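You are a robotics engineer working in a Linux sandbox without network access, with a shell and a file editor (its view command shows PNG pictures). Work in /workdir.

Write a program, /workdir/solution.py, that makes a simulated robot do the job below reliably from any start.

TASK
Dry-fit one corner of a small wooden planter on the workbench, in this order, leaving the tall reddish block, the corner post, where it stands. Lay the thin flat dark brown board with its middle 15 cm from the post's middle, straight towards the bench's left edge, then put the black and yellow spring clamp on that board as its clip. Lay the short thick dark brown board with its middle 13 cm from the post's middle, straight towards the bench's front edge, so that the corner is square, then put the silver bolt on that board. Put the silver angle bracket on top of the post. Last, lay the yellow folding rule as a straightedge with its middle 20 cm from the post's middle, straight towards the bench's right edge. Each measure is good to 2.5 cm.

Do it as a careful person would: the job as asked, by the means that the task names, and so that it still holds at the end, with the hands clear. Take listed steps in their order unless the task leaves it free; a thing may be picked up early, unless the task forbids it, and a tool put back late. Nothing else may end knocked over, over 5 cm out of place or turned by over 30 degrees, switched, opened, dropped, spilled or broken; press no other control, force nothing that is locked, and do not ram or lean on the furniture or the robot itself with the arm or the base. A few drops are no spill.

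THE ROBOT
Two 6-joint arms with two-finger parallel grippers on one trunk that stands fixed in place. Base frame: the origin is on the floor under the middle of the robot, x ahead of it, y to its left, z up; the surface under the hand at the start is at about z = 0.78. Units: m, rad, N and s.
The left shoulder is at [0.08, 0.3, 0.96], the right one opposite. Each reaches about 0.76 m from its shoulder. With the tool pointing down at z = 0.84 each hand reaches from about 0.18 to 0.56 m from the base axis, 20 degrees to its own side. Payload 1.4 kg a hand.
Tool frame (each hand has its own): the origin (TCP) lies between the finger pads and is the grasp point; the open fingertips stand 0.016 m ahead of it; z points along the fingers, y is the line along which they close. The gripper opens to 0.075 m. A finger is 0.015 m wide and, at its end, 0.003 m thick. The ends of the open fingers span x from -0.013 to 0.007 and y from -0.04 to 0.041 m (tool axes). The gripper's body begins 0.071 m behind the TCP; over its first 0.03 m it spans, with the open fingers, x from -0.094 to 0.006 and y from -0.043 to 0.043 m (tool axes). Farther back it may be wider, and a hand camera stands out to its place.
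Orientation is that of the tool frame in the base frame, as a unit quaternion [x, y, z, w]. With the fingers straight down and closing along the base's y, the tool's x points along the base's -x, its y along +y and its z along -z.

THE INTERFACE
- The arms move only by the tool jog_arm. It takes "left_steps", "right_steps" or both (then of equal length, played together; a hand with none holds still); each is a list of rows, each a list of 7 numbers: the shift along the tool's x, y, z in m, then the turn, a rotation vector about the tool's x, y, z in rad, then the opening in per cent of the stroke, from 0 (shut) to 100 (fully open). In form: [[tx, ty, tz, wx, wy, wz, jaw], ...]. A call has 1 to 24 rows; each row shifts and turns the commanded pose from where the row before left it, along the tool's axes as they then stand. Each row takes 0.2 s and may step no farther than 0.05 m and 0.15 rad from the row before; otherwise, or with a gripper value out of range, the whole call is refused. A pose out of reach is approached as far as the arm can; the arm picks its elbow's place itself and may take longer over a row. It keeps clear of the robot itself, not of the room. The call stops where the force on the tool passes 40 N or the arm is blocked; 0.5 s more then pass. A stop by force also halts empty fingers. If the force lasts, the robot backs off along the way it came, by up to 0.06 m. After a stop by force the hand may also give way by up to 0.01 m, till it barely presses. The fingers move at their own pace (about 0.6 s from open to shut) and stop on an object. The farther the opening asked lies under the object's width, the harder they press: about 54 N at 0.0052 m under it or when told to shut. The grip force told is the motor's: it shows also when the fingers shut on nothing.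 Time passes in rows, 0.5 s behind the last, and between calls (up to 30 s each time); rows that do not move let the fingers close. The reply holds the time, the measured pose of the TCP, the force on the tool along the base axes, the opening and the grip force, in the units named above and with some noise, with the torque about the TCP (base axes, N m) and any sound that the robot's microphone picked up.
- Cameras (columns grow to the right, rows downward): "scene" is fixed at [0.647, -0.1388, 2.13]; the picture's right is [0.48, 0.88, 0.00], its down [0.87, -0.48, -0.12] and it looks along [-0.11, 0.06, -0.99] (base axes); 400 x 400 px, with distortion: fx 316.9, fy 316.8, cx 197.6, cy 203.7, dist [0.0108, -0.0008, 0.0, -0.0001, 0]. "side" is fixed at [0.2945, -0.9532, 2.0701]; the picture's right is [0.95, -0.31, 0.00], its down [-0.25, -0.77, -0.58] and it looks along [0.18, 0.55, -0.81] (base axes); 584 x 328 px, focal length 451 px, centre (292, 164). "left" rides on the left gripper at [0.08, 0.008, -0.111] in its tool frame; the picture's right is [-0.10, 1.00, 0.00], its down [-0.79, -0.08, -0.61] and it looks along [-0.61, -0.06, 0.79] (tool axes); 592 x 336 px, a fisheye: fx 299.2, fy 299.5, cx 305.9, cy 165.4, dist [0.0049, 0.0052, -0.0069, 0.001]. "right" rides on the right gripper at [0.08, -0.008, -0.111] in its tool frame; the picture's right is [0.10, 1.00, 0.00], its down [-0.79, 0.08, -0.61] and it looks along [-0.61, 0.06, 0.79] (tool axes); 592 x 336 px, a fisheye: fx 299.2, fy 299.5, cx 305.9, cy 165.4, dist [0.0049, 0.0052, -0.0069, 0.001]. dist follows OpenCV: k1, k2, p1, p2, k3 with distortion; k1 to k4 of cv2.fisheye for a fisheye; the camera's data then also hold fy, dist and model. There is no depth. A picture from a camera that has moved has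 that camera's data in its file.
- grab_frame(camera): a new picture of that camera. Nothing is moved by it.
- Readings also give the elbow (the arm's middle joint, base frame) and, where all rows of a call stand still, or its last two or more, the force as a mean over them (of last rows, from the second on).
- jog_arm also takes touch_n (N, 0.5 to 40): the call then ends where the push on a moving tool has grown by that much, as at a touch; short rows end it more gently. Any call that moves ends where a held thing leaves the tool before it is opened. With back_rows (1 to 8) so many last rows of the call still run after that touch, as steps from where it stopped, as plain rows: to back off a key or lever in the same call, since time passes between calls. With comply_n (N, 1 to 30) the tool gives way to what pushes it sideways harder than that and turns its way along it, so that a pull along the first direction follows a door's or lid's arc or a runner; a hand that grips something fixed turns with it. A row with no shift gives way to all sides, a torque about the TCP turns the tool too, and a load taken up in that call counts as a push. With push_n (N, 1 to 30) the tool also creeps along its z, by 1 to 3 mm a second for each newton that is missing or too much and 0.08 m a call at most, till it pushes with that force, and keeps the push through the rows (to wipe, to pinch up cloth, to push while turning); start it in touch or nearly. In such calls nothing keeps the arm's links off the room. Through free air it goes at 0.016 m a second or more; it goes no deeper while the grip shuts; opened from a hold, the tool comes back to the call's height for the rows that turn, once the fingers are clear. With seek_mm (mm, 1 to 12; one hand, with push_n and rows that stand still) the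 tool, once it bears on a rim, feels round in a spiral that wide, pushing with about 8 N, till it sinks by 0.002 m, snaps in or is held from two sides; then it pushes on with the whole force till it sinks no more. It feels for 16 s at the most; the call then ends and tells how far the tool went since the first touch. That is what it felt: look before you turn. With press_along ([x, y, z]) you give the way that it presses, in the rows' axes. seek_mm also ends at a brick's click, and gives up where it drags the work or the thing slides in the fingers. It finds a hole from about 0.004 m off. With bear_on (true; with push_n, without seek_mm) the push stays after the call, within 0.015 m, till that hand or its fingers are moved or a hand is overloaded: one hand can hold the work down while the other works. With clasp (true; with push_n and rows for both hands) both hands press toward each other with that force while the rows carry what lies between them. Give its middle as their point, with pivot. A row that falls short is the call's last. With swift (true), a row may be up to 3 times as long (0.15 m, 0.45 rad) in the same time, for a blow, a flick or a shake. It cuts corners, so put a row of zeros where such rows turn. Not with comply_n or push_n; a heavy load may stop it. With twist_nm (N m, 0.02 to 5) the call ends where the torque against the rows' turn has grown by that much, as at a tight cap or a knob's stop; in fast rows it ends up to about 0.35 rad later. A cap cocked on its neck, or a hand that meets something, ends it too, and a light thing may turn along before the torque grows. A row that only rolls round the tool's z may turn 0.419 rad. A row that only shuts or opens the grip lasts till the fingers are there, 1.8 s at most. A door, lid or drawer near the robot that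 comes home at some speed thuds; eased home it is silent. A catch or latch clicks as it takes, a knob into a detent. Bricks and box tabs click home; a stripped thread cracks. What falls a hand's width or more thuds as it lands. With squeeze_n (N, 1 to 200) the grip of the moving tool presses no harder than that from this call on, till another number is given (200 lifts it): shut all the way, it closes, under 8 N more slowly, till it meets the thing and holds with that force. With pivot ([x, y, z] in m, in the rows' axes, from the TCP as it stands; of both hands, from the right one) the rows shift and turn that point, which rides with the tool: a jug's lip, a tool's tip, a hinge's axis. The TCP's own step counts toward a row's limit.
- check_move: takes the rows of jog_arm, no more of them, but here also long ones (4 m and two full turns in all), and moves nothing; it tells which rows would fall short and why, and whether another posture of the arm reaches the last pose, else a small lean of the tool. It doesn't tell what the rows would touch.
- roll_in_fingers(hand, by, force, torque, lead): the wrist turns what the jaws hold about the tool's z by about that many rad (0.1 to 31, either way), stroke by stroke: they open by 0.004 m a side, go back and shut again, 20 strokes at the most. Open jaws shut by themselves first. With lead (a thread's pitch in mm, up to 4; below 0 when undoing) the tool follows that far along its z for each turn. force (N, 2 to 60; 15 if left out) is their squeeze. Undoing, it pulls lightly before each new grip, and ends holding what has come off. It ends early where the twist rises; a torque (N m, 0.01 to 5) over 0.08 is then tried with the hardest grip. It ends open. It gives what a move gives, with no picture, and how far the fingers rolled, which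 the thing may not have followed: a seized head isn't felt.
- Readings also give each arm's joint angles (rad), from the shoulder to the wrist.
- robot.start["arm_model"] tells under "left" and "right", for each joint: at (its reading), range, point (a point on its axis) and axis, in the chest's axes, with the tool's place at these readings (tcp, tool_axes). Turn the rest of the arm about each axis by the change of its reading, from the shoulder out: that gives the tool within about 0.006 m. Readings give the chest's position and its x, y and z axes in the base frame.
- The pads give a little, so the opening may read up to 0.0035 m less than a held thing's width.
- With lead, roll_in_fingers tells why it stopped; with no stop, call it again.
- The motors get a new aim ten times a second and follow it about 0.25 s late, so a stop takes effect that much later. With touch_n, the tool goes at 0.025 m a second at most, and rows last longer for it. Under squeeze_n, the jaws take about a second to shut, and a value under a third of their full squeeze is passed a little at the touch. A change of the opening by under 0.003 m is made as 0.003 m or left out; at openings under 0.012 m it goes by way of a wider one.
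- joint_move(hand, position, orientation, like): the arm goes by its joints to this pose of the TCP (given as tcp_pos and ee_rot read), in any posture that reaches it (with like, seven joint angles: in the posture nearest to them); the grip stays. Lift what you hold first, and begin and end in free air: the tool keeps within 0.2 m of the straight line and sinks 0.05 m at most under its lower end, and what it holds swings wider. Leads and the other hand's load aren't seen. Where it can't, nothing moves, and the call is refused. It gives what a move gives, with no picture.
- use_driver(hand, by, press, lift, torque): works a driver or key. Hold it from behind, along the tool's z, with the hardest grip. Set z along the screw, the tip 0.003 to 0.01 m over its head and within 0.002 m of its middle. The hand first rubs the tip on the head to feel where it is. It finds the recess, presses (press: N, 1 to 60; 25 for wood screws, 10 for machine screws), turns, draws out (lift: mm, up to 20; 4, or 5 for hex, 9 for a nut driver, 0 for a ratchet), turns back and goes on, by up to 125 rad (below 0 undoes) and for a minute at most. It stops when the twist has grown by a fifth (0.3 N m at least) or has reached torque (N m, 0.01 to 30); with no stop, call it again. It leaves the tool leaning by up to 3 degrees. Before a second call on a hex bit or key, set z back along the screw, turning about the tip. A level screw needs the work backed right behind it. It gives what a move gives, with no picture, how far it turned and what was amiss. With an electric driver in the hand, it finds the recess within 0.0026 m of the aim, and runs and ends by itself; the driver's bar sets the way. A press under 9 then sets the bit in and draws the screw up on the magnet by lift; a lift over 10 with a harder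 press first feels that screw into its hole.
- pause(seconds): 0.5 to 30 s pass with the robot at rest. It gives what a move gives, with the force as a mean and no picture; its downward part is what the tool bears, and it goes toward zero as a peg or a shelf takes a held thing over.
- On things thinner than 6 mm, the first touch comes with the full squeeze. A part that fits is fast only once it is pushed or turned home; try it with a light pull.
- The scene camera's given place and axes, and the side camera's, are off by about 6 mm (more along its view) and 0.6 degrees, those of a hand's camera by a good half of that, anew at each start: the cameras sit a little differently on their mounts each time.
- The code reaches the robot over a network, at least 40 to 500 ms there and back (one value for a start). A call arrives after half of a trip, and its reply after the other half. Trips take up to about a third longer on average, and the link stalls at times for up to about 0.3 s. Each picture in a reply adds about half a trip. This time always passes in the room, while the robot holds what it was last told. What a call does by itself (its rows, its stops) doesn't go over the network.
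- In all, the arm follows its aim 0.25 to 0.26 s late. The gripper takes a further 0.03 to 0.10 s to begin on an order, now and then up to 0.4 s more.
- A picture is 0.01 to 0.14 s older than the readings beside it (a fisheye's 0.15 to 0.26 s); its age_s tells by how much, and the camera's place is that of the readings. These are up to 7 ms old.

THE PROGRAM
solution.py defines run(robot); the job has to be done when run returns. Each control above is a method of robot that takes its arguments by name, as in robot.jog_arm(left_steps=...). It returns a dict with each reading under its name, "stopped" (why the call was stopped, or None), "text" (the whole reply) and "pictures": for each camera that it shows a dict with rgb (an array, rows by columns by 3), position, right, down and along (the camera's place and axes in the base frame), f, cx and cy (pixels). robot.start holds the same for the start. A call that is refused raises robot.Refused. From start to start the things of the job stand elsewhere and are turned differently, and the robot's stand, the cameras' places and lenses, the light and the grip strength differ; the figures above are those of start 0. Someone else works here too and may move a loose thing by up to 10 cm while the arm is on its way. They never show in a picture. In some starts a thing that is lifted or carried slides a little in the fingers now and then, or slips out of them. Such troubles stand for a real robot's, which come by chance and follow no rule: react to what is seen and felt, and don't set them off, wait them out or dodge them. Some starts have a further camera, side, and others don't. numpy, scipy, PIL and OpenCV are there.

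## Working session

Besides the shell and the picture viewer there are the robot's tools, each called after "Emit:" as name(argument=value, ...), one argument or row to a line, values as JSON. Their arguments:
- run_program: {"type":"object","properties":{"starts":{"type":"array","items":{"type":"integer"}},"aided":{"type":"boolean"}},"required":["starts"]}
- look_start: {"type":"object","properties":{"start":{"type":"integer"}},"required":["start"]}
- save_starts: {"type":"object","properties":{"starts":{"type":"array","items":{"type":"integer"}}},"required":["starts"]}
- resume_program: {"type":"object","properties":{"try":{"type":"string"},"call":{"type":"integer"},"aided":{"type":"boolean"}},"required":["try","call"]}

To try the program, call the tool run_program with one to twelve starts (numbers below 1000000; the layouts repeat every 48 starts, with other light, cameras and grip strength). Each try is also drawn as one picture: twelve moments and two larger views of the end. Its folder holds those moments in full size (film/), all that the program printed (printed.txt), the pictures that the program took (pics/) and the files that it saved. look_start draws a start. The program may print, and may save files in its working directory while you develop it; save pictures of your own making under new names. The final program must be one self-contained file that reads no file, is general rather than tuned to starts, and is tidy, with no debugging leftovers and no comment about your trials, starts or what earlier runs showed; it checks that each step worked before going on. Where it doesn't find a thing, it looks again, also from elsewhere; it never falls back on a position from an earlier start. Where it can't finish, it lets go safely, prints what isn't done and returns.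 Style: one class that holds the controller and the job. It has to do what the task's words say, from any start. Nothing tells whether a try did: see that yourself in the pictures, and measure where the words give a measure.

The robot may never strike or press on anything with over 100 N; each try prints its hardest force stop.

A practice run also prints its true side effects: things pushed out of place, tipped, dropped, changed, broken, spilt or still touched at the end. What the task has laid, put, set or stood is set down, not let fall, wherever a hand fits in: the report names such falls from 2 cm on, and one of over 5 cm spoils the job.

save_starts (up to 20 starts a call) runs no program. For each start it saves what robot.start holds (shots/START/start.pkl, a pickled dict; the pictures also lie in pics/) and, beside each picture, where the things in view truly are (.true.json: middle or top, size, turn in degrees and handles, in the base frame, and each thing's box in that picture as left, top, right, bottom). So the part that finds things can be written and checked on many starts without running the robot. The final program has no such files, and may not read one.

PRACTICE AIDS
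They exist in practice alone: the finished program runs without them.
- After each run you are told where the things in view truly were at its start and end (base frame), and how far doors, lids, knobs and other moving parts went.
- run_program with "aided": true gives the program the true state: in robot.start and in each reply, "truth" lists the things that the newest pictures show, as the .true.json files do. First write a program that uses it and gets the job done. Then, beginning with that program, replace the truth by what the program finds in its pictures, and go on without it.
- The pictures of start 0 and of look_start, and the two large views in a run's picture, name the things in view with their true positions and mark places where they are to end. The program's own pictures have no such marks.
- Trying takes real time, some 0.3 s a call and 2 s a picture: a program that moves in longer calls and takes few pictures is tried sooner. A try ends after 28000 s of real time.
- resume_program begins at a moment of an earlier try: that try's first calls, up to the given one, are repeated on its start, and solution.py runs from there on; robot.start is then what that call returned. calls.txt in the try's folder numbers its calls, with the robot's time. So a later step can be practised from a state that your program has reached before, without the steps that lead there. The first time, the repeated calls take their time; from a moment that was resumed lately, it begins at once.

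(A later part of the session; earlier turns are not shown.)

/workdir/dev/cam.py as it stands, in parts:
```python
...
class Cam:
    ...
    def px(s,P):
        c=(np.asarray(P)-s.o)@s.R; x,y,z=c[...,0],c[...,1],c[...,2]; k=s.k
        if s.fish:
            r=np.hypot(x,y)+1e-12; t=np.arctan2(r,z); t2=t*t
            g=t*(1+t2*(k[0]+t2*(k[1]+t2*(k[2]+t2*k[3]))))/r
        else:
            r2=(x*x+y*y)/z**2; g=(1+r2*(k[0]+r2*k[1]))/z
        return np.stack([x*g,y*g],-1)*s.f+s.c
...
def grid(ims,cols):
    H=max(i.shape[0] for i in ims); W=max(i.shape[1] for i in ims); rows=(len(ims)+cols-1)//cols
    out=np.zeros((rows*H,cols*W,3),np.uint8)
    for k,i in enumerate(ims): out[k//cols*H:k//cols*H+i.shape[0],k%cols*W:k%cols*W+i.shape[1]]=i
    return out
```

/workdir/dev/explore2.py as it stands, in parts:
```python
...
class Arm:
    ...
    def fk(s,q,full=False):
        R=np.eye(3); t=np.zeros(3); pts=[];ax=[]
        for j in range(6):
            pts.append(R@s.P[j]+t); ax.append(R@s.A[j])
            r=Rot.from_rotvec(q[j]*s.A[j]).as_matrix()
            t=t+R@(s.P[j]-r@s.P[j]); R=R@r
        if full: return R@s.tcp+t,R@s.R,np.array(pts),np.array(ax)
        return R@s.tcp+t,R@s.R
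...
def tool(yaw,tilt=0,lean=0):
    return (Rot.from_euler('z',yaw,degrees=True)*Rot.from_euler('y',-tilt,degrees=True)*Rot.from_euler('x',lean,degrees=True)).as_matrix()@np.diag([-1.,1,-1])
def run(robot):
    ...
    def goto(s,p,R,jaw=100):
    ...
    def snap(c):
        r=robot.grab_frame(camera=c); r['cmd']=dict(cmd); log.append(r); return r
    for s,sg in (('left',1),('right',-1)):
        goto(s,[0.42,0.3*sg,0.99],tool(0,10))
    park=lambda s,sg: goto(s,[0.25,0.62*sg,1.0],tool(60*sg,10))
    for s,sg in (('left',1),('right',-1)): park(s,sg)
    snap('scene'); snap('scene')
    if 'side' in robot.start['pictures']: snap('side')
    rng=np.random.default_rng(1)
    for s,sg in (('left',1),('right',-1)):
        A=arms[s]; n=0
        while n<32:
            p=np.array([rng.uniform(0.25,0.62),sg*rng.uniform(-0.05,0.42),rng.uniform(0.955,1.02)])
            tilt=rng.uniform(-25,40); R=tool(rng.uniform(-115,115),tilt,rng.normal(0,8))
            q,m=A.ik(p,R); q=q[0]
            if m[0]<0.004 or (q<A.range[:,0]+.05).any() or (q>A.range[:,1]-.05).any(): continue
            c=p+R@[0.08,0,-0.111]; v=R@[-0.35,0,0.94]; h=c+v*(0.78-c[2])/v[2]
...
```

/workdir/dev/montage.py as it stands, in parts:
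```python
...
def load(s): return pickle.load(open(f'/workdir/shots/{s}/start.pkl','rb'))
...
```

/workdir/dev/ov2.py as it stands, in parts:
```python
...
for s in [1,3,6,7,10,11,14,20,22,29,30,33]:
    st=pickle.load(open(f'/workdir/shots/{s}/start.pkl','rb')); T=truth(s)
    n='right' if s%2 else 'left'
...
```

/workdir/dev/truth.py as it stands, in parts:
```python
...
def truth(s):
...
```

View /workdir/view/m.png

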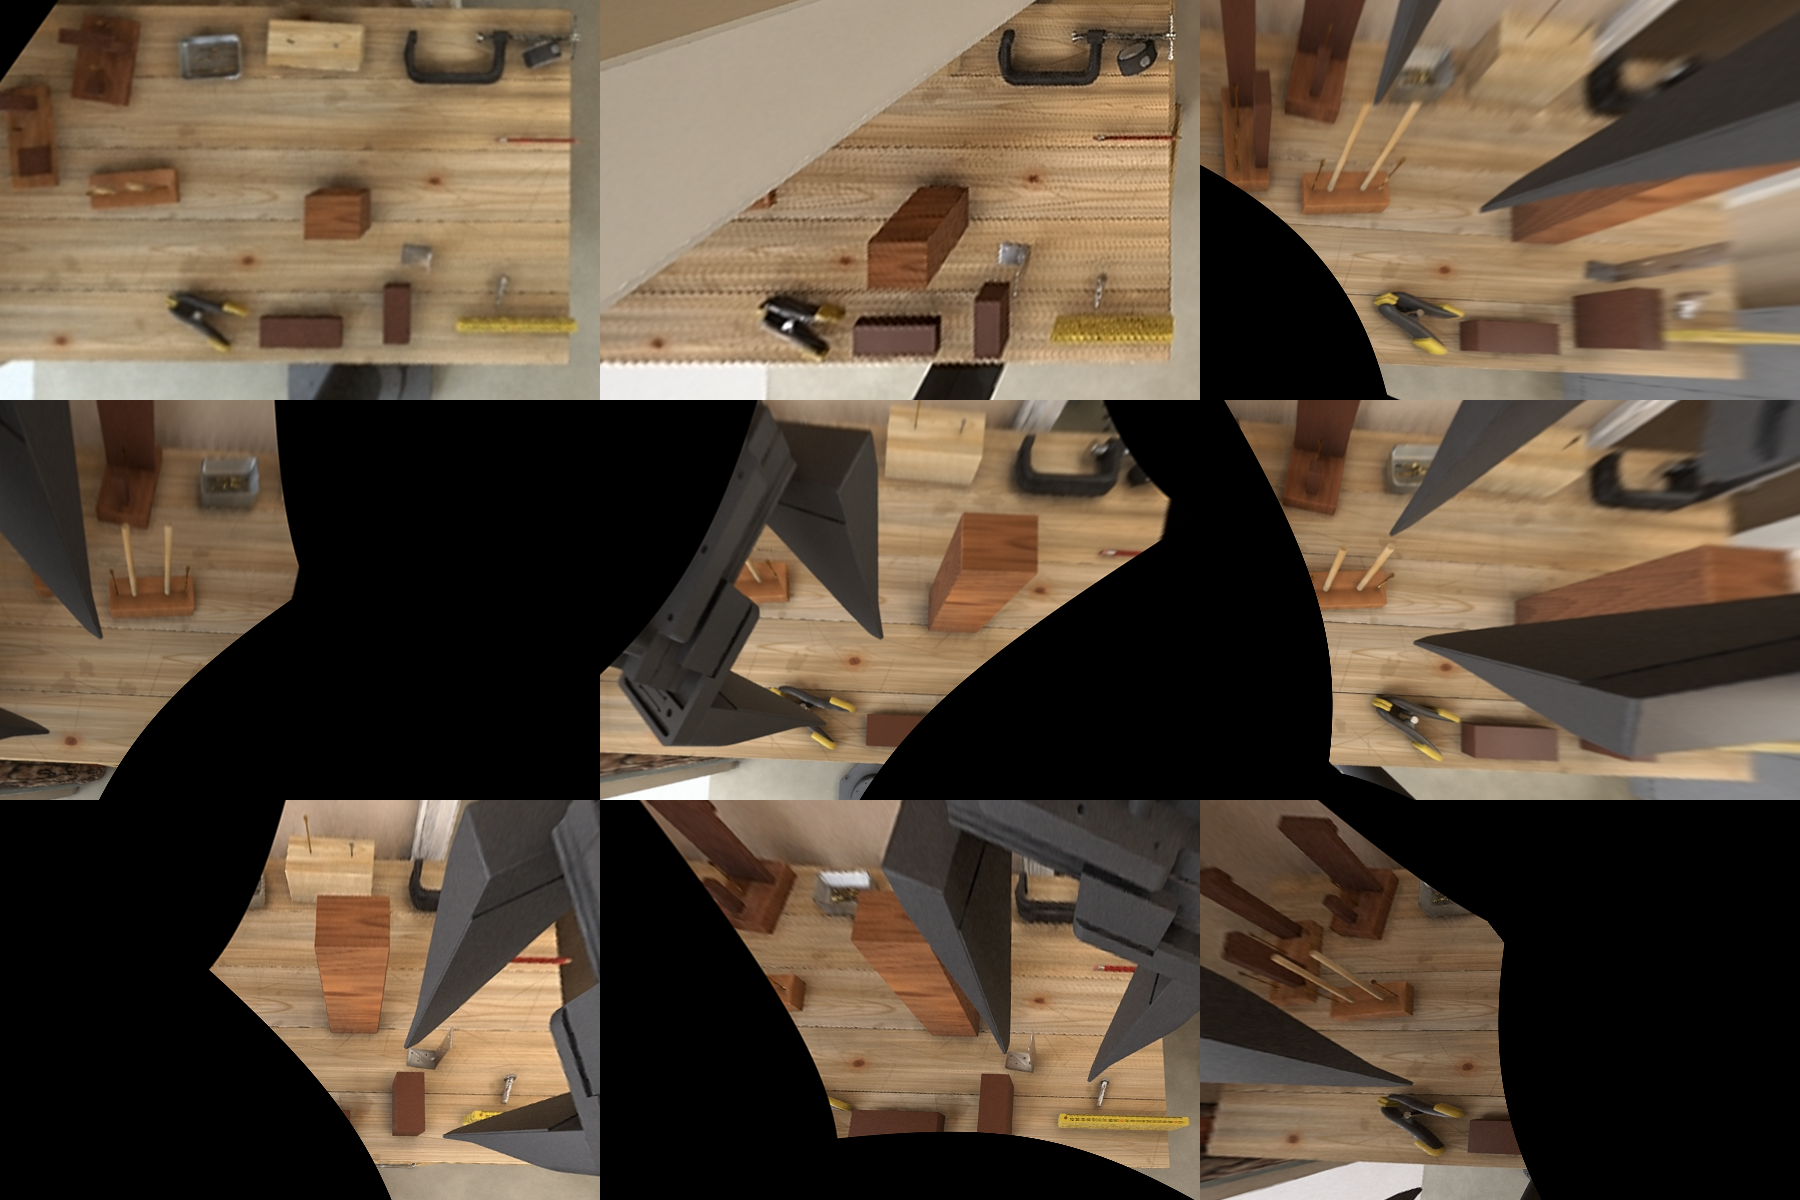

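```bash
cd /workdir/dev; cat > reg.py <<'EOF'
import pickle,sys,copy,time
from cam import *; from truth import truth; from kin import Arm
Z=0.78; RES=0.002; X0,Y0,NX,NY=0.22,-0.6,360,600
GX,GY=np.meshgrid(X0+RES*np.arange(NX),Y0+RES*np.arange(NY),indexing='ij')
GRID=np.dstack([GX,GY,GX*0+Z])
def blur(a,s,sy=None): return cv2.GaussianBlur(a,(0,0),sy or s,sigmaY=s)
def woodmask(c):
    a=blur(c.rgb.astype(np.float32),1.0)+4; L=np.log(a)
    rg=L[...,0]-L[...,1]; gb=L[...,1]-L[...,2]; v=L[...,1]
    return rg,gb,v
def gripmask(side):
    m=np.zeros((336,592),np.uint8)
    for poly in ([(228,125),(246,135),(252,336),(150,336),(112,262),(200,160)],[(366,108),(396,108),(520,255),(480,336),(380,336)],[(230,285),(295,255),(420,240),(420,336),(230,336)]):
        p=np.array(poly); 
        if side=='right': p[:,0]=606-p[:,0]
        cv2.fillPoly(m,[p],1)
    return m
def corners(t,pad=0.0):
    R=Rot.from_euler('z',t['yaw'],degrees=True).as_matrix(); h=np.array(t['size'])/2+pad
    return np.array([[a,b,c] for a in(-1,1) for b in(-1,1) for c in (-1,1)])*h@R.T+t['centre']
def ortho(c,T,side=None,pad=0.008):
    uv=c.px(GRID).astype(np.float32)
    g=np.log(c.rgb.astype(np.float32)@np.float32([.3,.5,.2])+8)
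    ok=np.ones(g.shape,np.uint8); ok[:3]=0; ok[-3:]=0; ok[:,:3]=0; ok[:,-3:]=0
    if side:
        ok[gripmask(side)>0]=0; g=blur(g,0.7)
        v,u=np.mgrid[:336,:592]; ok[np.hypot(u-c.c[0],v-c.c[1])>300]=0
    im=cv2.remap(g,uv[...,0],uv[...,1],cv2.INTER_CUBIC); m=cv2.remap(ok,uv[...,0],uv[...,1],cv2.INTER_NEAREST)
    d=GRID-c.o; dist=np.linalg.norm(d,axis=2); h=c.o[2]-Z
    if side: m[(dist*dist/h/300>0.005)]=0
    b=T['workbench top']['top']
    m[(GX<b[0]-0.335)|(GY<b[1]-0.585)]=0; m[GX>b[0]+0.19]=0; m[(GY>b[1]+0.38)&(GX>b[0])]=0
    for k,t in T.items():
        if 'size' in t and 'centre' in t:
            if k=='spring clamp': t=dict(t,size=[.16,.1,.025])
            P=corners(t,pad); P[:,2]=np.clip(P[:,2],Z,c.o[2]-0.02); Q=c.o+(P-c.o)*((Z-c.o[2])/(P[:,2:]-c.o[2]))
            cv2.fillConvexPoly(m,cv2.convexHull(np.int32(np.c_[(Q[:,1]-Y0)/RES,(Q[:,0]-X0)/RES])),0)
    return im,m.astype(np.float32)
def feat(im,m,s):
    nb=lambda a,x,y=None: blur(a*m,x,y)/(blur(m,x,y)+1e-4)
    f=nb(im,s)-nb(im,4*s)
    f=f-0.6*nb(f,0.3,8*s)
    f=f/np.sqrt(nb(f*f,10*s)+0.003**2)
    return np.tanh(f/2.5)*2.5*m
def moved(c,d):
    n=copy.copy(c); n.o=c.o+d[:3]; n.R=Rot.from_rotvec(d[3:]).as_matrix()@c.R; return n
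def jac(c,P):
    r=P-c.o; J=np.zeros((len(P),3,6)); J[:,:,:3]=np.eye(3)
    for a in range(3): J[:,:,3+a]=np.cross(np.eye(3)[a],r)
    return J[:,:2]-r[:,:2,None]/r[:,2,None,None]*J[:,2:3]
def align(c,side,T,M,Mm,s,prior,d0,iters=3):
    """returns deviation, information"""
    d=d0.copy()
    F=feat(M,Mm,s); gx=cv2.Sobel(F,-1,0,1,scale=1/8/RES); gy=cv2.Sobel(F,-1,1,0,scale=1/8/RES)
    for it in range(iters):
        cc=moved(c,d); im,m=ortho(cc,T,side); mm=m*Mm
        f=feat(im,mm,s); F=feat(M,mm,s)
        ok=cv2.erode(mm,np.ones((5,5)))>0
        if ok.sum()<500: return d,np.zeros((6,6)),0
        gr=lambda a:np.c_[cv2.Sobel(a,-1,0,1,scale=1/8/RES)[ok],cv2.Sobel(a,-1,1,0,scale=1/8/RES)[ok]]
        J=jac(cc,GRID[ok]); A=np.einsum('ni,nij->nj',gr(F),J); B=np.einsum('ni,nij->nj',gr(f),J)
        r=(f-F)[ok]; ncc=np.corrcoef(f[ok],F[ok])[0,1]
        w=1/(r.var()*4*np.pi*s*s*2)
        H=(A.T@B+B.T@A)/2*w; e,V=np.linalg.eigh(H); H2=(A+B).T@(A+B)/4*w; H=V*np.maximum(e,0)@V.T*0.8+0.2*H2
        d=d+np.linalg.solve(H+prior,(A+B).T@r/2*w-prior@d)
    return d,H,ncc
def coarse(c,side,T,M,Mm):
    F=feat(M,Mm,1.6)[::2,::2]; best=(-1,)
    look=c.R@[0,-0.25,1]; look/=np.linalg.norm(look); a=np.cross(look,[0,0,1]); a/=np.linalg.norm(a); b=np.cross(a,look)
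    for i in np.radians(np.arange(-4,4.1,2)):
      for j in np.radians([-2,0,2]):
       for k in np.radians([-2,0,2]):
        d=np.r_[0,0,0,a*i+b*j+look*k]; im,m=ortho(moved(c,d),T,side); f=feat(im,m,1.6)[::2,::2]
        n=6; s=cv2.matchTemplate(cv2.copyMakeBorder(F,n,n,n,n,0),f,cv2.TM_CCORR)/np.sqrt((f*f).sum()+1)
        _,v,_,(y,x)=cv2.minMaxLoc(s); d[:2]=(np.array([x,y])-n)*2*RES
        if v>best[0]: best=(v,d)
    return best
if __name__=='__main__':
    np.set_printoptions(precision=1,suppress=True,linewidth=160)
    run=sys.argv[1]; s=int(run.split('start')[1]); T=truth(s)
    st,log=pickle.load(open(f'/workdir/runs/{run}/log.pkl','rb'))
    sc=Cam(log[0]['pictures']['scene']); sc.rgb=(sc.rgb*.5+log[1]['pictures']['scene']['rgb']*.5)
    M,Mm=ortho(sc,T,pad=0.02)
    out=[]
    for i,r in enumerate(log):
        (n,p),=r['pictures'].items()
        if n not in('left','right'): continue
        c=Cam(p); t0=time.time(); v,d=coarse(c,n,T,M,Mm)
        prior=np.diag(1/np.r_[.02,.02,.01,.05,.05,.05]**2)
        for sg in (2.5,1.5): d,H,ncc=align(c,n,T,M,Mm,sg,prior,d)
        sd=np.sqrt(np.diag(np.linalg.inv(H+prior))); U=np.r_[1e3,1e3,1e3,57.3,57.3,57.3]
        if i%3==0: print(i,n,round(v,1),round(ncc,2),d*U,sd*U,round(time.time()-t0,1))
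        out.append((i,n,d,H,ncc))
    pickle.dump(out,open(f'/workdir/dev/reg_{s}.pkl','wb'))
EOF
python3 reg.py 004_start7
```

```text
3 left 33.9 0.83 [-9.7 11.1 -0.2 -1.  -1.9  2.1] [1.1 1.2 1.8 0.1 0.2 0.1] 3.7
6 left 31.4 0.87 [-8.2 13.6  6.3 -1.1 -3.3  2.4] [1.  1.  1.8 0.2 0.2 0.1] 3.6
9 left 19.6 0.85 [-12.4  -0.1   1.8  -1.5  -0.8   2. ] [1.5 2.1 1.4 0.2 0.1 0.2] 3.0
12 left 37.1 0.74 [-10.1  10.3  -3.4  -1.7  -1.8   2.6] [1.3 1.4 2.  0.3 0.2 0.1] 3.6
15 left 46.7 0.83 [-10.4  15.6  -1.    0.2  -1.7   1.8] [0.7 1.5 1.2 0.2 0.1 0.1] 3.6
18 left 27.9 0.8 [-12.5  12.1   3.5  -0.1  -1.3   1.9] [1.7 1.9 2.7 0.2 0.2 0.2] 3.4
21 left 38.6 0.79 [-11.    6.3   4.   -1.3  -1.6   1.9] [1.5 2.3 1.9 0.2 0.1 0.2] 3.4
24 left 23.5 0.8 [-15.7  -0.3  -2.8  -1.8  -1.3   1.9] [1.2 1.9 1.9 0.2 0.2 0.2] 4.0
27 left 18.7 0.86 [-15.8  -1.1  -1.9  -1.1  -1.4   2.3] [1.1 1.4 1.7 0.2 0.2 0.1] 4.4
30 left 33.8 0.84 [-6.7 11.   1.7 -0.6 -3.1  2.1] [1.4 1.3 1.2 0.2 0.2 0.1] 4.4
33 left 47.0 0.85 [-14.3   6.   -0.2  -1.5  -2.3   2.1] [0.9 1.2 1.1 0.1 0.1 0.1] 4.7
36 right 12.8 0.77 [-14.4 -11.3   8.9  -2.4  -5.3   1.3] [1.1 2.  1.7 0.2 0.1 0.2] 4.6
39 right 33.8 0.81 [-28.7  12.3  -0.1  -0.3  -5.3   0.9] [1.1 1.5 1.2 0.2 0.1 0.2] 4.3
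42 right 39.7 0.76 [-22.8  15.    0.7   0.7  -4.9   0.9] [0.8 2.3 1.1 0.1 0.1 0.2] 4.4
45 right 27.9 0.12 [-39.7  11.8  -8.9  -0.8  -7.6  -0.8] [2.1 3.2 3.4 0.3 0.4 0.3] 4.4
48 right 22.3 0.65 [-16.6  16.8   0.9   0.8  -6.3   1. ] [2.  2.1 3.9 0.3 0.4 0.2] 4.4
51 right 32.3 0.31 [  8.3 -28.2  -1.5   4.9  -1.3   2.6] [2.1 2.9 2.5 0.4 0.3 0.3] 3.6
54 right 37.8 0.8 [-16.6   8.   -2.    1.5  -5.2   0.8] [0.6 0.9 0.9 0.1 0.1 0.1] 4.4
57 right 24.3 0.64 [10.5 -9.6  1.9  2.1 -1.8  0.8] [3.5 3.1 3.8 0.4 0.5 0.2] 4.6
60 right 14.6 0.79 [-15.9   4.4   5.5  -0.3  -5.6   1.1] [0.7 1.4 1.5 0.1 0.1 0.1] 4.5
63 right 23.8 0.55 [-37.2  17.4 -15.1  -0.   -8.    0.4] [1.3 1.8 1.6 0.2 0.2 0.1] 4.0
66 right 29.9 0.07 [25.4 -1.8 -8.5 -0.8 -3.1  2. ] [2.7 6.6 3.8 0.5 0.4 0.6] 4.4
```

```bash
cd /workdir
cd dev; sed -i 's/np.arange(-4,4.1,2)/np.arange(-4,8.1,2)/; s/for j in np.radians(\[-2,0,2\])/for j in np.radians([-4,-2,0,2,4])/' reg.py; export OMP_NUM_THREADS=1 OPENBLAS_NUM_THREADS=1; (python3 reg.py 004_start7 > r7.txt; ) & (timeout 560 python3 reg.py 004_start3 > r3.txt); wait; tail -11 r7.txt; cat r3.txt
```

```text
36 right 12.8 0.77 [-14.4 -11.3   8.9  -2.4  -5.3   1.3] [1.1 2.  1.7 0.2 0.1 0.2] 9.3
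39 right 33.8 0.81 [-28.7  12.3  -0.1  -0.3  -5.3   0.9] [1.1 1.5 1.2 0.2 0.1 0.2] 8.5
42 right 39.7 0.76 [-22.8  15.    0.7   0.7  -4.9   0.9] [0.8 2.3 1.1 0.1 0.1 0.2] 8.1
45 right 27.9 0.12 [-39.7  11.8  -8.9  -0.8  -7.6  -0.8] [2.1 3.2 3.4 0.3 0.4 0.3] 9.9
48 right 22.3 0.65 [-16.6  16.8   0.9   0.8  -6.3   1. ] [2.  2.1 3.9 0.3 0.4 0.2] 9.4
51 right 32.3 0.31 [  8.3 -28.2  -1.5   4.9  -1.3   2.6] [2.1 2.9 2.5 0.4 0.3 0.3] 10.4
54 right 37.8 0.8 [-16.6   8.   -2.    1.5  -5.2   0.8] [0.6 0.9 0.9 0.1 0.1 0.1] 8.4
57 right 24.3 0.64 [10.5 -9.6  1.9  2.1 -1.8  0.8] [3.5 3.1 3.8 0.4 0.5 0.2] 7.8
60 right 18.7 0.65 [-20.5  20.2   1.2  -1.9  -6.3   0.2] [1.2 2.6 2.1 0.2 0.2 0.2] 8.7
63 right 23.8 0.55 [-37.2  17.4 -15.1  -0.   -8.    0.4] [1.3 1.8 1.6 0.2 0.2 0.1] 8.4
66 right 34.8 0.84 [-22.3   9.2   0.8  -0.4  -5.4   0.5] [0.8 1.6 1.3 0.1 0.1 0.2] 9.2
```

```bash
cd /workdir/dev; cat > fit1.py <<'EOF'
import pickle,sys
from reg import *
np.set_printoptions(precision=1,suppress=True,linewidth=170)
U=np.r_[1e3,1e3,1e3,57.3,57.3,57.3]
def torque(A,q):
    p,R,pts,ax=A.fk(q,True); W=p-R@[0.044,0,0.1662]
    masses=[(2,1.0,(pts[1]+pts[2])/2),(3,0.9,(pts[2]+pts[3])/2),(4,0.45,(pts[3]+W)/2),(5,0.4,W),(6,0.55,W+R@[0.008,0,0.07])]
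    return np.array([sum(np.cross(c-pts[j],[0,0,-9.8*m])@ax[j] for k,m,c in masses if k>j) for j in range(6)])
def load(run):
    s=int(run.split('start')[1]); st,log=pickle.load(open(f'/workdir/runs/{run}/log.pkl','rb')); D=[]
    for i,n,d,H,ncc in pickle.load(open(f'reg_{s}.pkl','rb')):
        if ncc<0.72: continue
        A=Arm(n,st); q=np.array(log[i]['read'][n+'_joint angles'])[[0,1,3,4,5,6]]; p,R,pts,ax=A.fk(q,True); c=Cam(log[i]['pictures'][n])
        J=np.vstack([np.cross(ax,c.o-pts).T,ax.T]); Mo=np.kron(np.eye(2),R)
        S=np.zeros((6,4)); S[0,0]=S[1,1]=1; r=c.o-[0.55,0,0.78]; S[:3,2]=np.cross([0,0,1],r); S[5,2]=1; S[:3,3]=r
        D.append(dict(n=n,i=i,q=q,d=d,H=H,J=J,M=Mo,S=S,tau=torque(A,q),p=p,R=R,c=c))
    return D
def fit(D,mode,noise=0.002):
    rows=[];
    for x in D:
        f=[x['J'],x['M']]; sd=[[0.03]*6,[.003]*3+[.005]*3]
        if 't' in mode: f.append(x['J']*x['tau']); sd.append([1e-5,.003,.003,.01,.01,.05])
        if 's' in mode: f.append(x['J']*np.tanh(x['tau']/[1,.3,.3,.1,.1,.02])); sd.append([1e-5]+[.01]*5)
        f=np.hstack(f); sd=np.concatenate(sd); z=f*0
        x['F']=np.hstack([x['S']]+([f,z] if x['n']=='left' else [z,f]))
        x['W']=np.linalg.inv(np.linalg.inv(x['H']+np.eye(6))*1.5+x['J']@x['J'].T*noise**2)
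    sd=np.r_[.015,.015,.01,.008,sd,sd]
    N=np.diag(sd**-2.)+sum(x['F'].T@x['W']@x['F'] for x in D); th=np.linalg.solve(N,sum(x['F'].T@x['W']@x['d'] for x in D))
    r=np.array([x['d']-x['F']@th for x in D]); chi=np.mean([a@x['W']@a for a,x in zip(r,D)])
    print(mode,'rms',r.std(0)*U,'chi',round(chi,1),'scene',th[:4]*[1e3,1e3,57.3,100])
    for a in th[4:].reshape(2,-1,6): print('    off',a[0]*57.3,'mount',a[1]*U,*[b*573 for b in a[2:]])
    return th,r
if __name__=='__main__':
  for run in sys.argv[1:]:
    D=load(run); print(run,len(D))
    for m in ('','t','s','ts'): th,r=fit(D,m)
    for x,a in list(zip(D,r))[::3]:
        dq=np.linalg.solve(x['J'].T@x['H']@x['J']+np.eye(6)*1e3,x['J'].T@x['H']@a)
        e=x['d']-x['S']@th[:4]; tcp=e[:3]+np.cross(e[3:],x['p']-x['c'].o)
        print(x['i'],x['n'][0],'tau',x['tau'],'res dq',dq*57.3,'tcp err',tcp*1e3)
EOF
python3 fit1.py 004_start7
```

```text
004_start7 53
 rms [1.9 2.2 3.2 0.4 0.3 0.2] chi 10.8 scene [-24.    0.5  -1.3  -0.3]
    off [-1.2 -0.  -0.2 -2.2 -0.   2.3] mount [-3.7  2.2 -1.2 -0.2 -0.1 -0.1]
    off [ 1.1 -0.3 -0.1 -4.7  0.5 -1.3] mount [ 3.1 -3.8 -6.4 -0.  -0.2  0. ]
t rms [1.9 2.4 3.  0.4 0.4 0.2] chi 9.6 scene [-23.2   0.8  -1.3  -0.4]
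    off [-1.1 -1.1 -1.2 -2.1 -0.   2.3] mount [-3.5  2.2 -0.9 -0.2 -0.1 -0.1] [ 0.   1.1  2.2 -0.6 -0.6  9.5]
    off [ 1.1 -1.   0.1 -4.6  0.5 -1.3] mount [ 3.3 -3.8 -6.7 -0.  -0.2  0. ] [  0.    0.8   0.1  -4.5  -1.7 -11.5]
s rms [1.9 2.2 3.2 0.4 0.3 0.2] chi 10.7 scene [-24.1   0.3  -1.3  -0.3]
    off [-1.2 -0.  -0.2 -2.2 -0.   2.3] mount [-3.6  2.2 -1.2 -0.2 -0.1 -0.1] [ 0.  -0.1 -0.3  0.1  0.1  0.8]
    off [ 1.1 -0.2 -0.1 -4.6  0.5 -1.3] mount [ 3.1 -3.9 -6.8 -0.  -0.1  0. ] [ 0.  -0.2 -0.1 -2.6 -0.3 -1.3]
ts rms [1.9 2.4 3.  0.4 0.4 0.2] chi 9.5 scene [-23.1   0.9  -1.3  -0.4]
    off [-1.1 -1.  -1.1 -2.1 -0.   2.4] mount [-3.5  2.3 -0.5 -0.2 -0.1 -0.1] [ 0.   1.2  2.2  0.5 -8.7 -0.5] [ 0.  -1.1 -1.2 -0.4  1.8  0.9]
    off [ 1.1 -1.   0.1 -4.5  0.5 -1.3] mount [ 3.3 -3.8 -6.3 -0.  -0.2  0. ] [ 0.   0.8  0.1 -2.6 -5.  -0.7] [ 0.  -1.1  0.1 -1.5  0.9 -1.5]
3 l tau [0.  6.5 4.9 0.4 0.2 0. ] res dq [-0.8  0.3  0.2 -0.3 -1.  -0.3] tcp err [ 8.5 12.3  5.3]
6 l tau [ 0.   5.9  4.7  0.1 -0.1 -0. ] res dq [-0.3 -0.2  0.3 -0.2 -0.1 -0.1] tcp err [9.  9.2 6.1]
9 l tau [ 0.   8.8  5.2  0.7  0.1 -0. ] res dq [ 0.5  0.5 -0.6  0.1  0.7  0.1] tcp err [15.5 -1.9  6.8]
12 l tau [0.  9.3 4.9 0.3 0.  0. ] res dq [-0.7  0.8 -0.6  0.1 -1.1 -0. ] tcp err [12.1 10.9  2.2]
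15 l tau [ 0.   6.7  4.4 -0.1  0.2 -0. ] res dq [-0.4  0.2 -0.2  0.1 -0.4 -0.7] tcp err [ 9.6 13.   1. ]
19 l tau [0.  6.7 4.7 0.1 0.  0. ] res dq [-0.1  0.1 -0.5  0.6 -0.1 -0. ] tcp err [12.3  4.3  5.5]
22 l tau [0.  9.4 4.8 0.3 0.1 0. ] res dq [ 0.3 -0.1  0.1  0.2  0.9  0.2] tcp err [12.9 -1.9  4.5]
25 l tau [0.  6.9 5.  0.4 0.  0. ] res dq [-0.4  0.1 -0.5  0.6 -0.5 -0.2] tcp err [ 9.8 11.8  8.1]
28 l tau [ 0.   7.6  4.6  0.2 -0.   0. ] res dq [-0.1  0.   0.  -0.2 -0.4  0. ] tcp err [12.3  4.4  3. ]
31 l tau [ 0.   6.3  4.9  0.3  0.  -0. ] res dq [-0.5  0.4 -0.9  0.6 -0.4 -0.1] tcp err [10.4 12.6  8.3]
34 l tau [ 0.   9.6  4.6  0.2 -0.   0. ] res dq [ 0.6  0.2  0.3 -0.5  0.8  0.4] tcp err [14.5 -6.  -1.2]
37 r tau [ 0.   5.1  4.7  0.2 -0.1  0. ] res dq [-0.4 -0.3 -0.1  0.5 -0.3 -0.3] tcp err [19.   4.  14.4]
42 r tau [ 0.   5.6  5.1  0.5 -0.1  0. ] res dq [ 0.4  0.3  0.2 -0.4  0.2 -0. ] tcp err [ 7.9 13.  11.6]
46 r tau [0.  8.5 4.8 0.3 0.1 0. ] res dq [-0.   0.  -0.   0.1  0.4 -0.1] tcp err [18.5  8.1  9.5]
50 r tau [ 0.   9.4  4.6  0.1  0.1 -0. ] res dq [-0.2  0.1 -0.1  0.2  0.2 -0.1] tcp err [18.3 10.7  7.5]
55 r tau [ 0.   6.2  4.5 -0.  -0.1  0. ] res dq [ 0.1 -0.3  0.3 -0.3  0.1  0.2] tcp err [ 6.6 16.1  7.1]
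59 r tau [0.  3.1 4.8 0.3 0.2 0. ] res dq [ 0.2 -0.4 -0.5  0.9  0.1  0.3] tcp err [17.  -2.1 16.3]
65 r tau [ 0.   8.5  4.8  0.4 -0.   0. ] res dq [ 0.2  0.4 -1.   0.7 -0.   0. ] tcp err [16.1  4.9 13.3]
```

```bash
cd /workdir
cd dev; cat > col1.py <<'EOF'
import pickle,sys
from cam import *; from truth import truth
ims=[]
for s in [int(a) for a in sys.argv[1:]]:
    st=pickle.load(open(f'/workdir/shots/{s}/start.pkl','rb')); c=Cam(st['pictures']['scene']); res=0.003
    X,Y=np.meshgrid(np.arange(0.82,0.24,-res),np.arange(0.42,-0.52,-res),indexing='ij')
    uv=c.px(np.dstack([X,Y,X*0+0.79])).astype(np.float32)
    im=cv2.remap(c.rgb,uv[...,0],uv[...,1],cv2.INTER_CUBIC)
    L=np.log(im.astype(np.float32)+6); L-=np.median(L[20:120].reshape(-1,3),0)
    b=L[...,2]-(L[...,0]+L[...,1])/2; r=L[...,0]-L[...,1]
    g=lambda a,k:cv2.cvtColor(np.uint8(np.clip(128+a*k,0,255)),cv2.COLOR_GRAY2BGR)
    o=np.hstack([im[:,:,::-1],g(b,350),g(r,400)]); cv2.putText(o,str(s),(5,20),0,0.6,(0,255,255),2); ims.append(o)
cv2.imwrite('/workdir/view/m.png',grid(ims,2))
EOF
python3 col1.py 0 3 6 8 9 10 14 22 30 35 2 12
```

```text
(no output)
```

View /workdir/view/m.png

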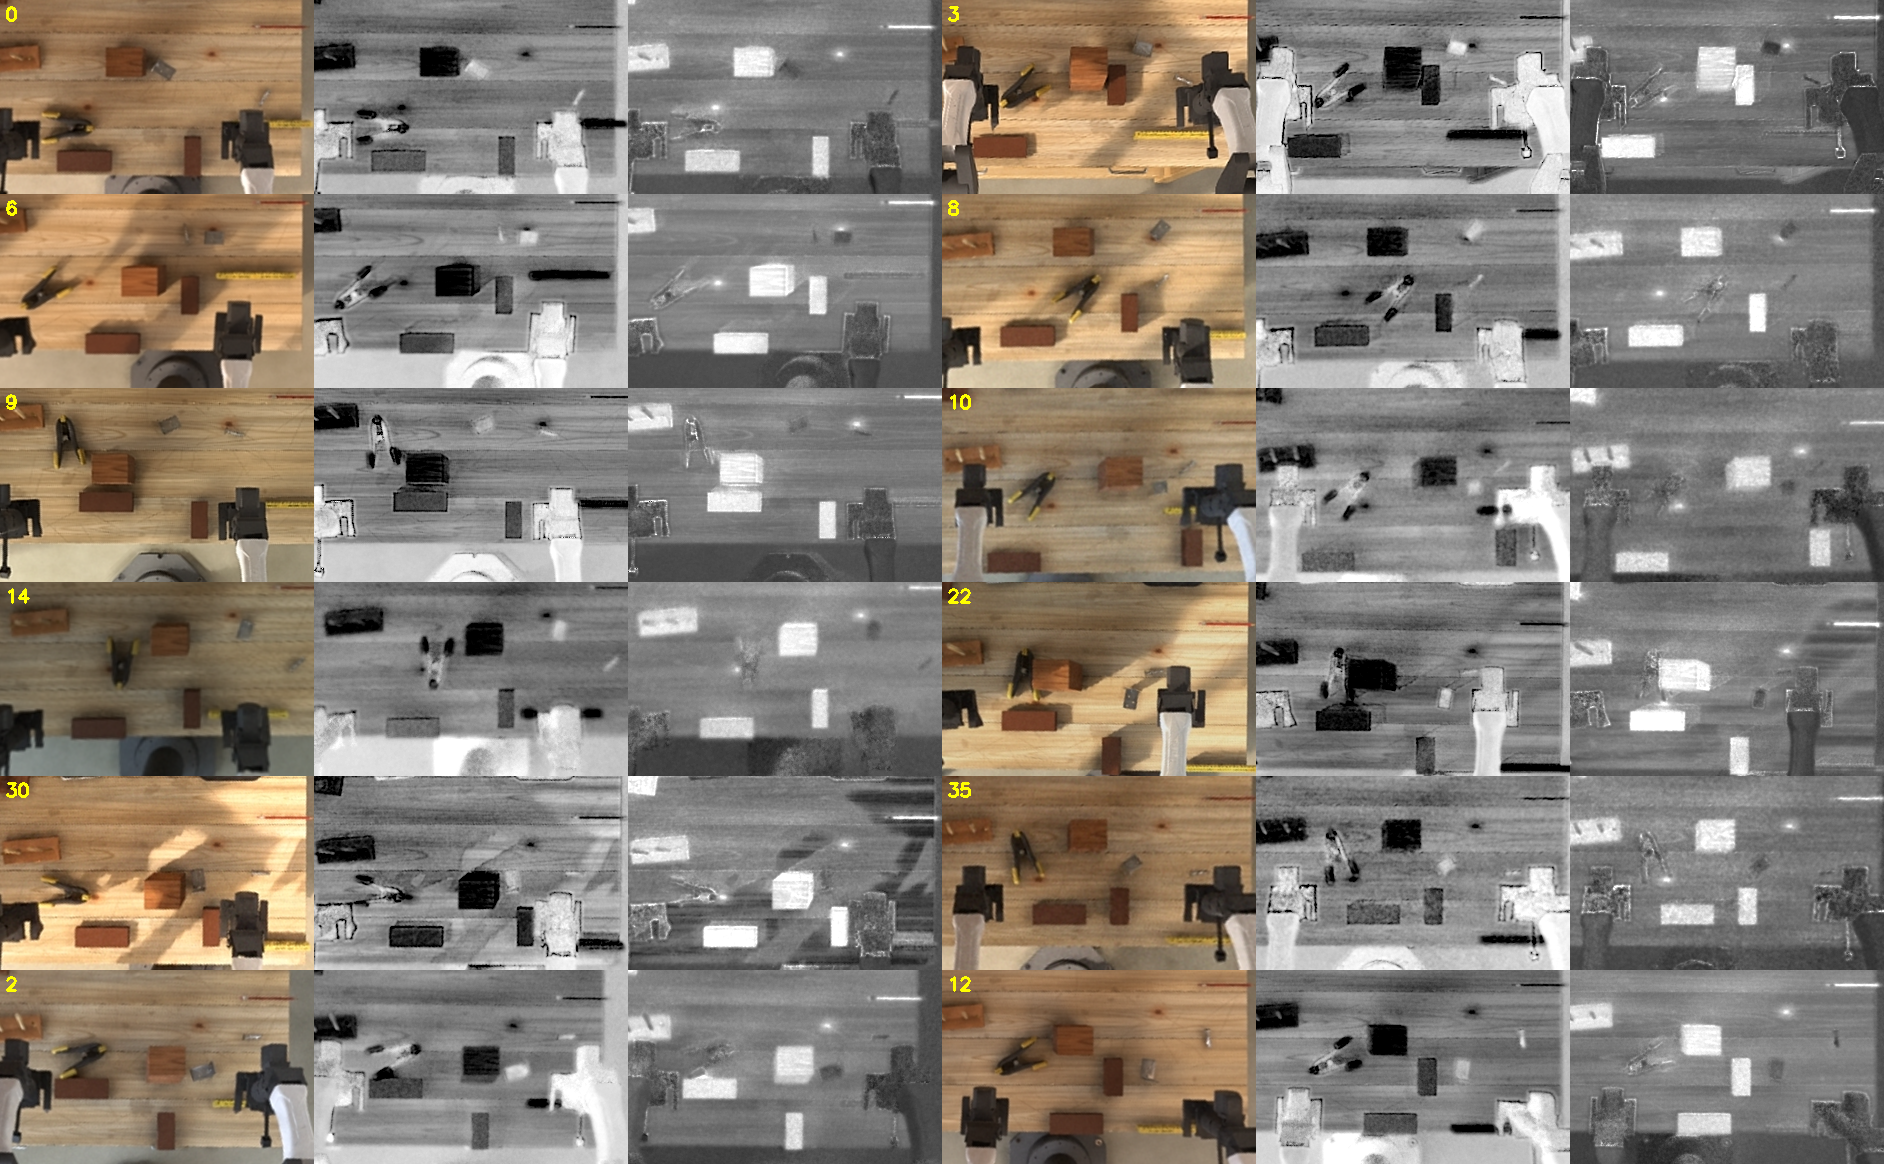

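```bash
cd /workdir
python3 - <<'EOF'
s=open('dev/explore2.py').read()
i=s.index("    rng=np.random")
s=s[:i]+'''    def shot(s,p,R,jaw=100,cam=None):
        if goto(s,p,R,jaw):
            r=robot.pause(seconds=0.5); x=snap(cam or s); x['read']={k:v for k,v in r.items() if k!='truth'}
    goto('left',[0.42,0.3,0.99],tool(0,10))
    for p,R in [([0.5,0.15,0.88],tool(-90)),([0.47,0.13,0.86],tool(-90,-15)),([0.5,0.2,0.87],tool(0,-10)),([0.44,0.2,0.83],tool(0,20)),([0.44,0.3,0.84],tool(-90,25))]: shot('left',p,R)
    goto('left',[0.42,0.3,0.99],tool(0,10))
    goto('right',[0.42,-0.3,0.99],tool(0,10))
    for p,R in [([0.54,-0.38,0.85],tool(0)),([0.54,-0.38,0.83],tool(-33)),([0.54,-0.38,0.83],tool(57)),([0.54,-0.3,0.95],tool(30,20)),([0.57,-0.14,0.9],tool(30,25)),([0.57,-0.15,0.86],tool(60,25)),([0.54,-0.1,0.88],tool(0,30)),([0.5,-0.2,0.99],tool(30,20))]: shot('right',p,R)
    goto('right',[0.42,-0.15,0.95],tool(90,40))
    for yaw,jaw in ((0,100),(-45,100),(-90,100),(90,100),(0,0),(90,0),(-90,0)):
        shot('left',[0.42,0.12,0.93],tool(yaw),jaw,'right'); snap('left')
    for jaw in (15,30,45,60,80,100): shot('left',[0.42,0.2,0.93],tool(0),jaw)
    pickle.dump((robot.start,log),open('log.pkl','wb'))
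'''
open('solution.py','w').write(s); open('dev/explore3.py','w').write(s)
EOF
```

```text
(no output)
```

Emit:
run_program(
  starts=[0],
  aided=true,
)

```text
start 0: the program ran to its end; ended at 128 s after 87 calls; force stops 0; side effects: none; picture: runs/005_start0/film.png
truly, at the start (base frame, m): walnut offcut middle [0.35, 0.152, 0.79], turned -90.0 degrees; workbench top top [0.66, 0.11, 0.78], turned -90.0 degrees; spring clamp middle [0.471, 0.199, 0.792], turned -90.0 degrees; walnut offcut middle [0.368, -0.168, 0.8], turned 0.0 degrees; bolt middle [0.54, -0.382, 0.789], turned 147.0 degrees; angle bracket middle [0.62, -0.084, 0.81], turned -123.0 degrees; cherry block middle [0.643, 0.021, 0.845], turned -90.0 degrees; folding rule middle [0.464, -0.403, 0.797], turned -90.0 degrees; wood screw middle [0.656, 0.303, 0.809], turned -48.0 degrees; peg holder middle [0.65, 0.371, 0.826], turned -85.0 degrees; left bench drawer middle [0.525, 0.372, 0.645], slid to 0.0 (shut 0.0, open 0.36); wood screw middle [0.644, 0.439, 0.809], turned -85.0 degrees; right bench drawer middle [0.525, -0.153, 0.645], slid to 0.0 (shut 0.0, open 0.36); pencil middle [0.751, -0.43, 0.784], turned -90.0 degrees; wood screw middle [0.679, 0.587, 0.809], turned -47.0 degrees
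truly, at the end (base frame, m): walnut offcut middle [0.35, 0.152, 0.79], turned -90.0 degrees; workbench top top [0.66, 0.11, 0.78], turned -90.0 degrees; spring clamp middle [0.471, 0.199, 0.792], turned -90.0 degrees; walnut offcut middle [0.368, -0.168, 0.8], turned 0.0 degrees; bolt middle [0.54, -0.382, 0.789], turned 147.0 degrees; angle bracket middle [0.62, -0.084, 0.81], turned -123.0 degrees; cherry block middle [0.643, 0.021, 0.845], turned -90.0 degrees; folding rule middle [0.464, -0.403, 0.797], turned -90.0 degrees; peg holder middle [0.65, 0.371, 0.826], turned -85.0 degrees; right bench drawer middle [0.525, -0.153, 0.645], slid to 0.0 (shut 0.0, open 0.36); left bench drawer middle [0.525, 0.372, 0.645], slid to 0.0 (shut 0.0, open 0.36); wood screw middle [0.644, 0.439, 0.809], turned -85.0 degrees
truly, parts that move: left bench drawer slides from 0 (shut) to 360 (open) mm: 0 at the start, 0 to 0 on the way, 0 at the end; right bench drawer slides from 0 (shut) to 360 (open) mm: 0 at the start, 0 to 0 on the way, 0 at the end; clamp screw turns from 0 (shut) to 360 (open) degrees: -0 at the start, -0 to -0 on the way, -0 at the end; clamp pad slides from -18 (shut) to 120 (open) mm: -0 at the start, -0 to -0 on the way, -0 at the end
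unreach left [0.5, 0.2, 0.87] [0.1926 1.3066 0.2402 1.7662 1.5375 0.1898] [-0.0167]
unreach right [0.54, -0.38, 0.85] [-0.1513  1.3205  0.2402  1.5809  1.5708 -0.1513] [-0.0102]
unreach right [0.54, -0.38, 0.83] [-0.1983  1.3565  0.2402  1.5449  1.5708  0.3777] [-0.0029]
```

```bash
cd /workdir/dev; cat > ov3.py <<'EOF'
import pickle,sys
from cam import *; from truth import truth
st,log=pickle.load(open('/workdir/runs/005_start0/log.pkl','rb'))
T=truth(0); ims=[]
for i,r in enumerate(log):
    (n,p),=r['pictures'].items()
    if i not in [int(a) for a in sys.argv[1:]]: continue
    c=Cam(p); im=c.rgb[:,:,::-1].copy()
    cv2.putText(im,f'{i} {n}',(5,20),0,0.6,(0,255,255),2); ims.append(im)
print(len(log))
cv2.imwrite('/workdir/view/m.png',grid(ims,3))
EOF
python3 ov3.py 3 4 5 6 7 9 10 11 13 15 17 19 21 23 22
```

```text
33
```

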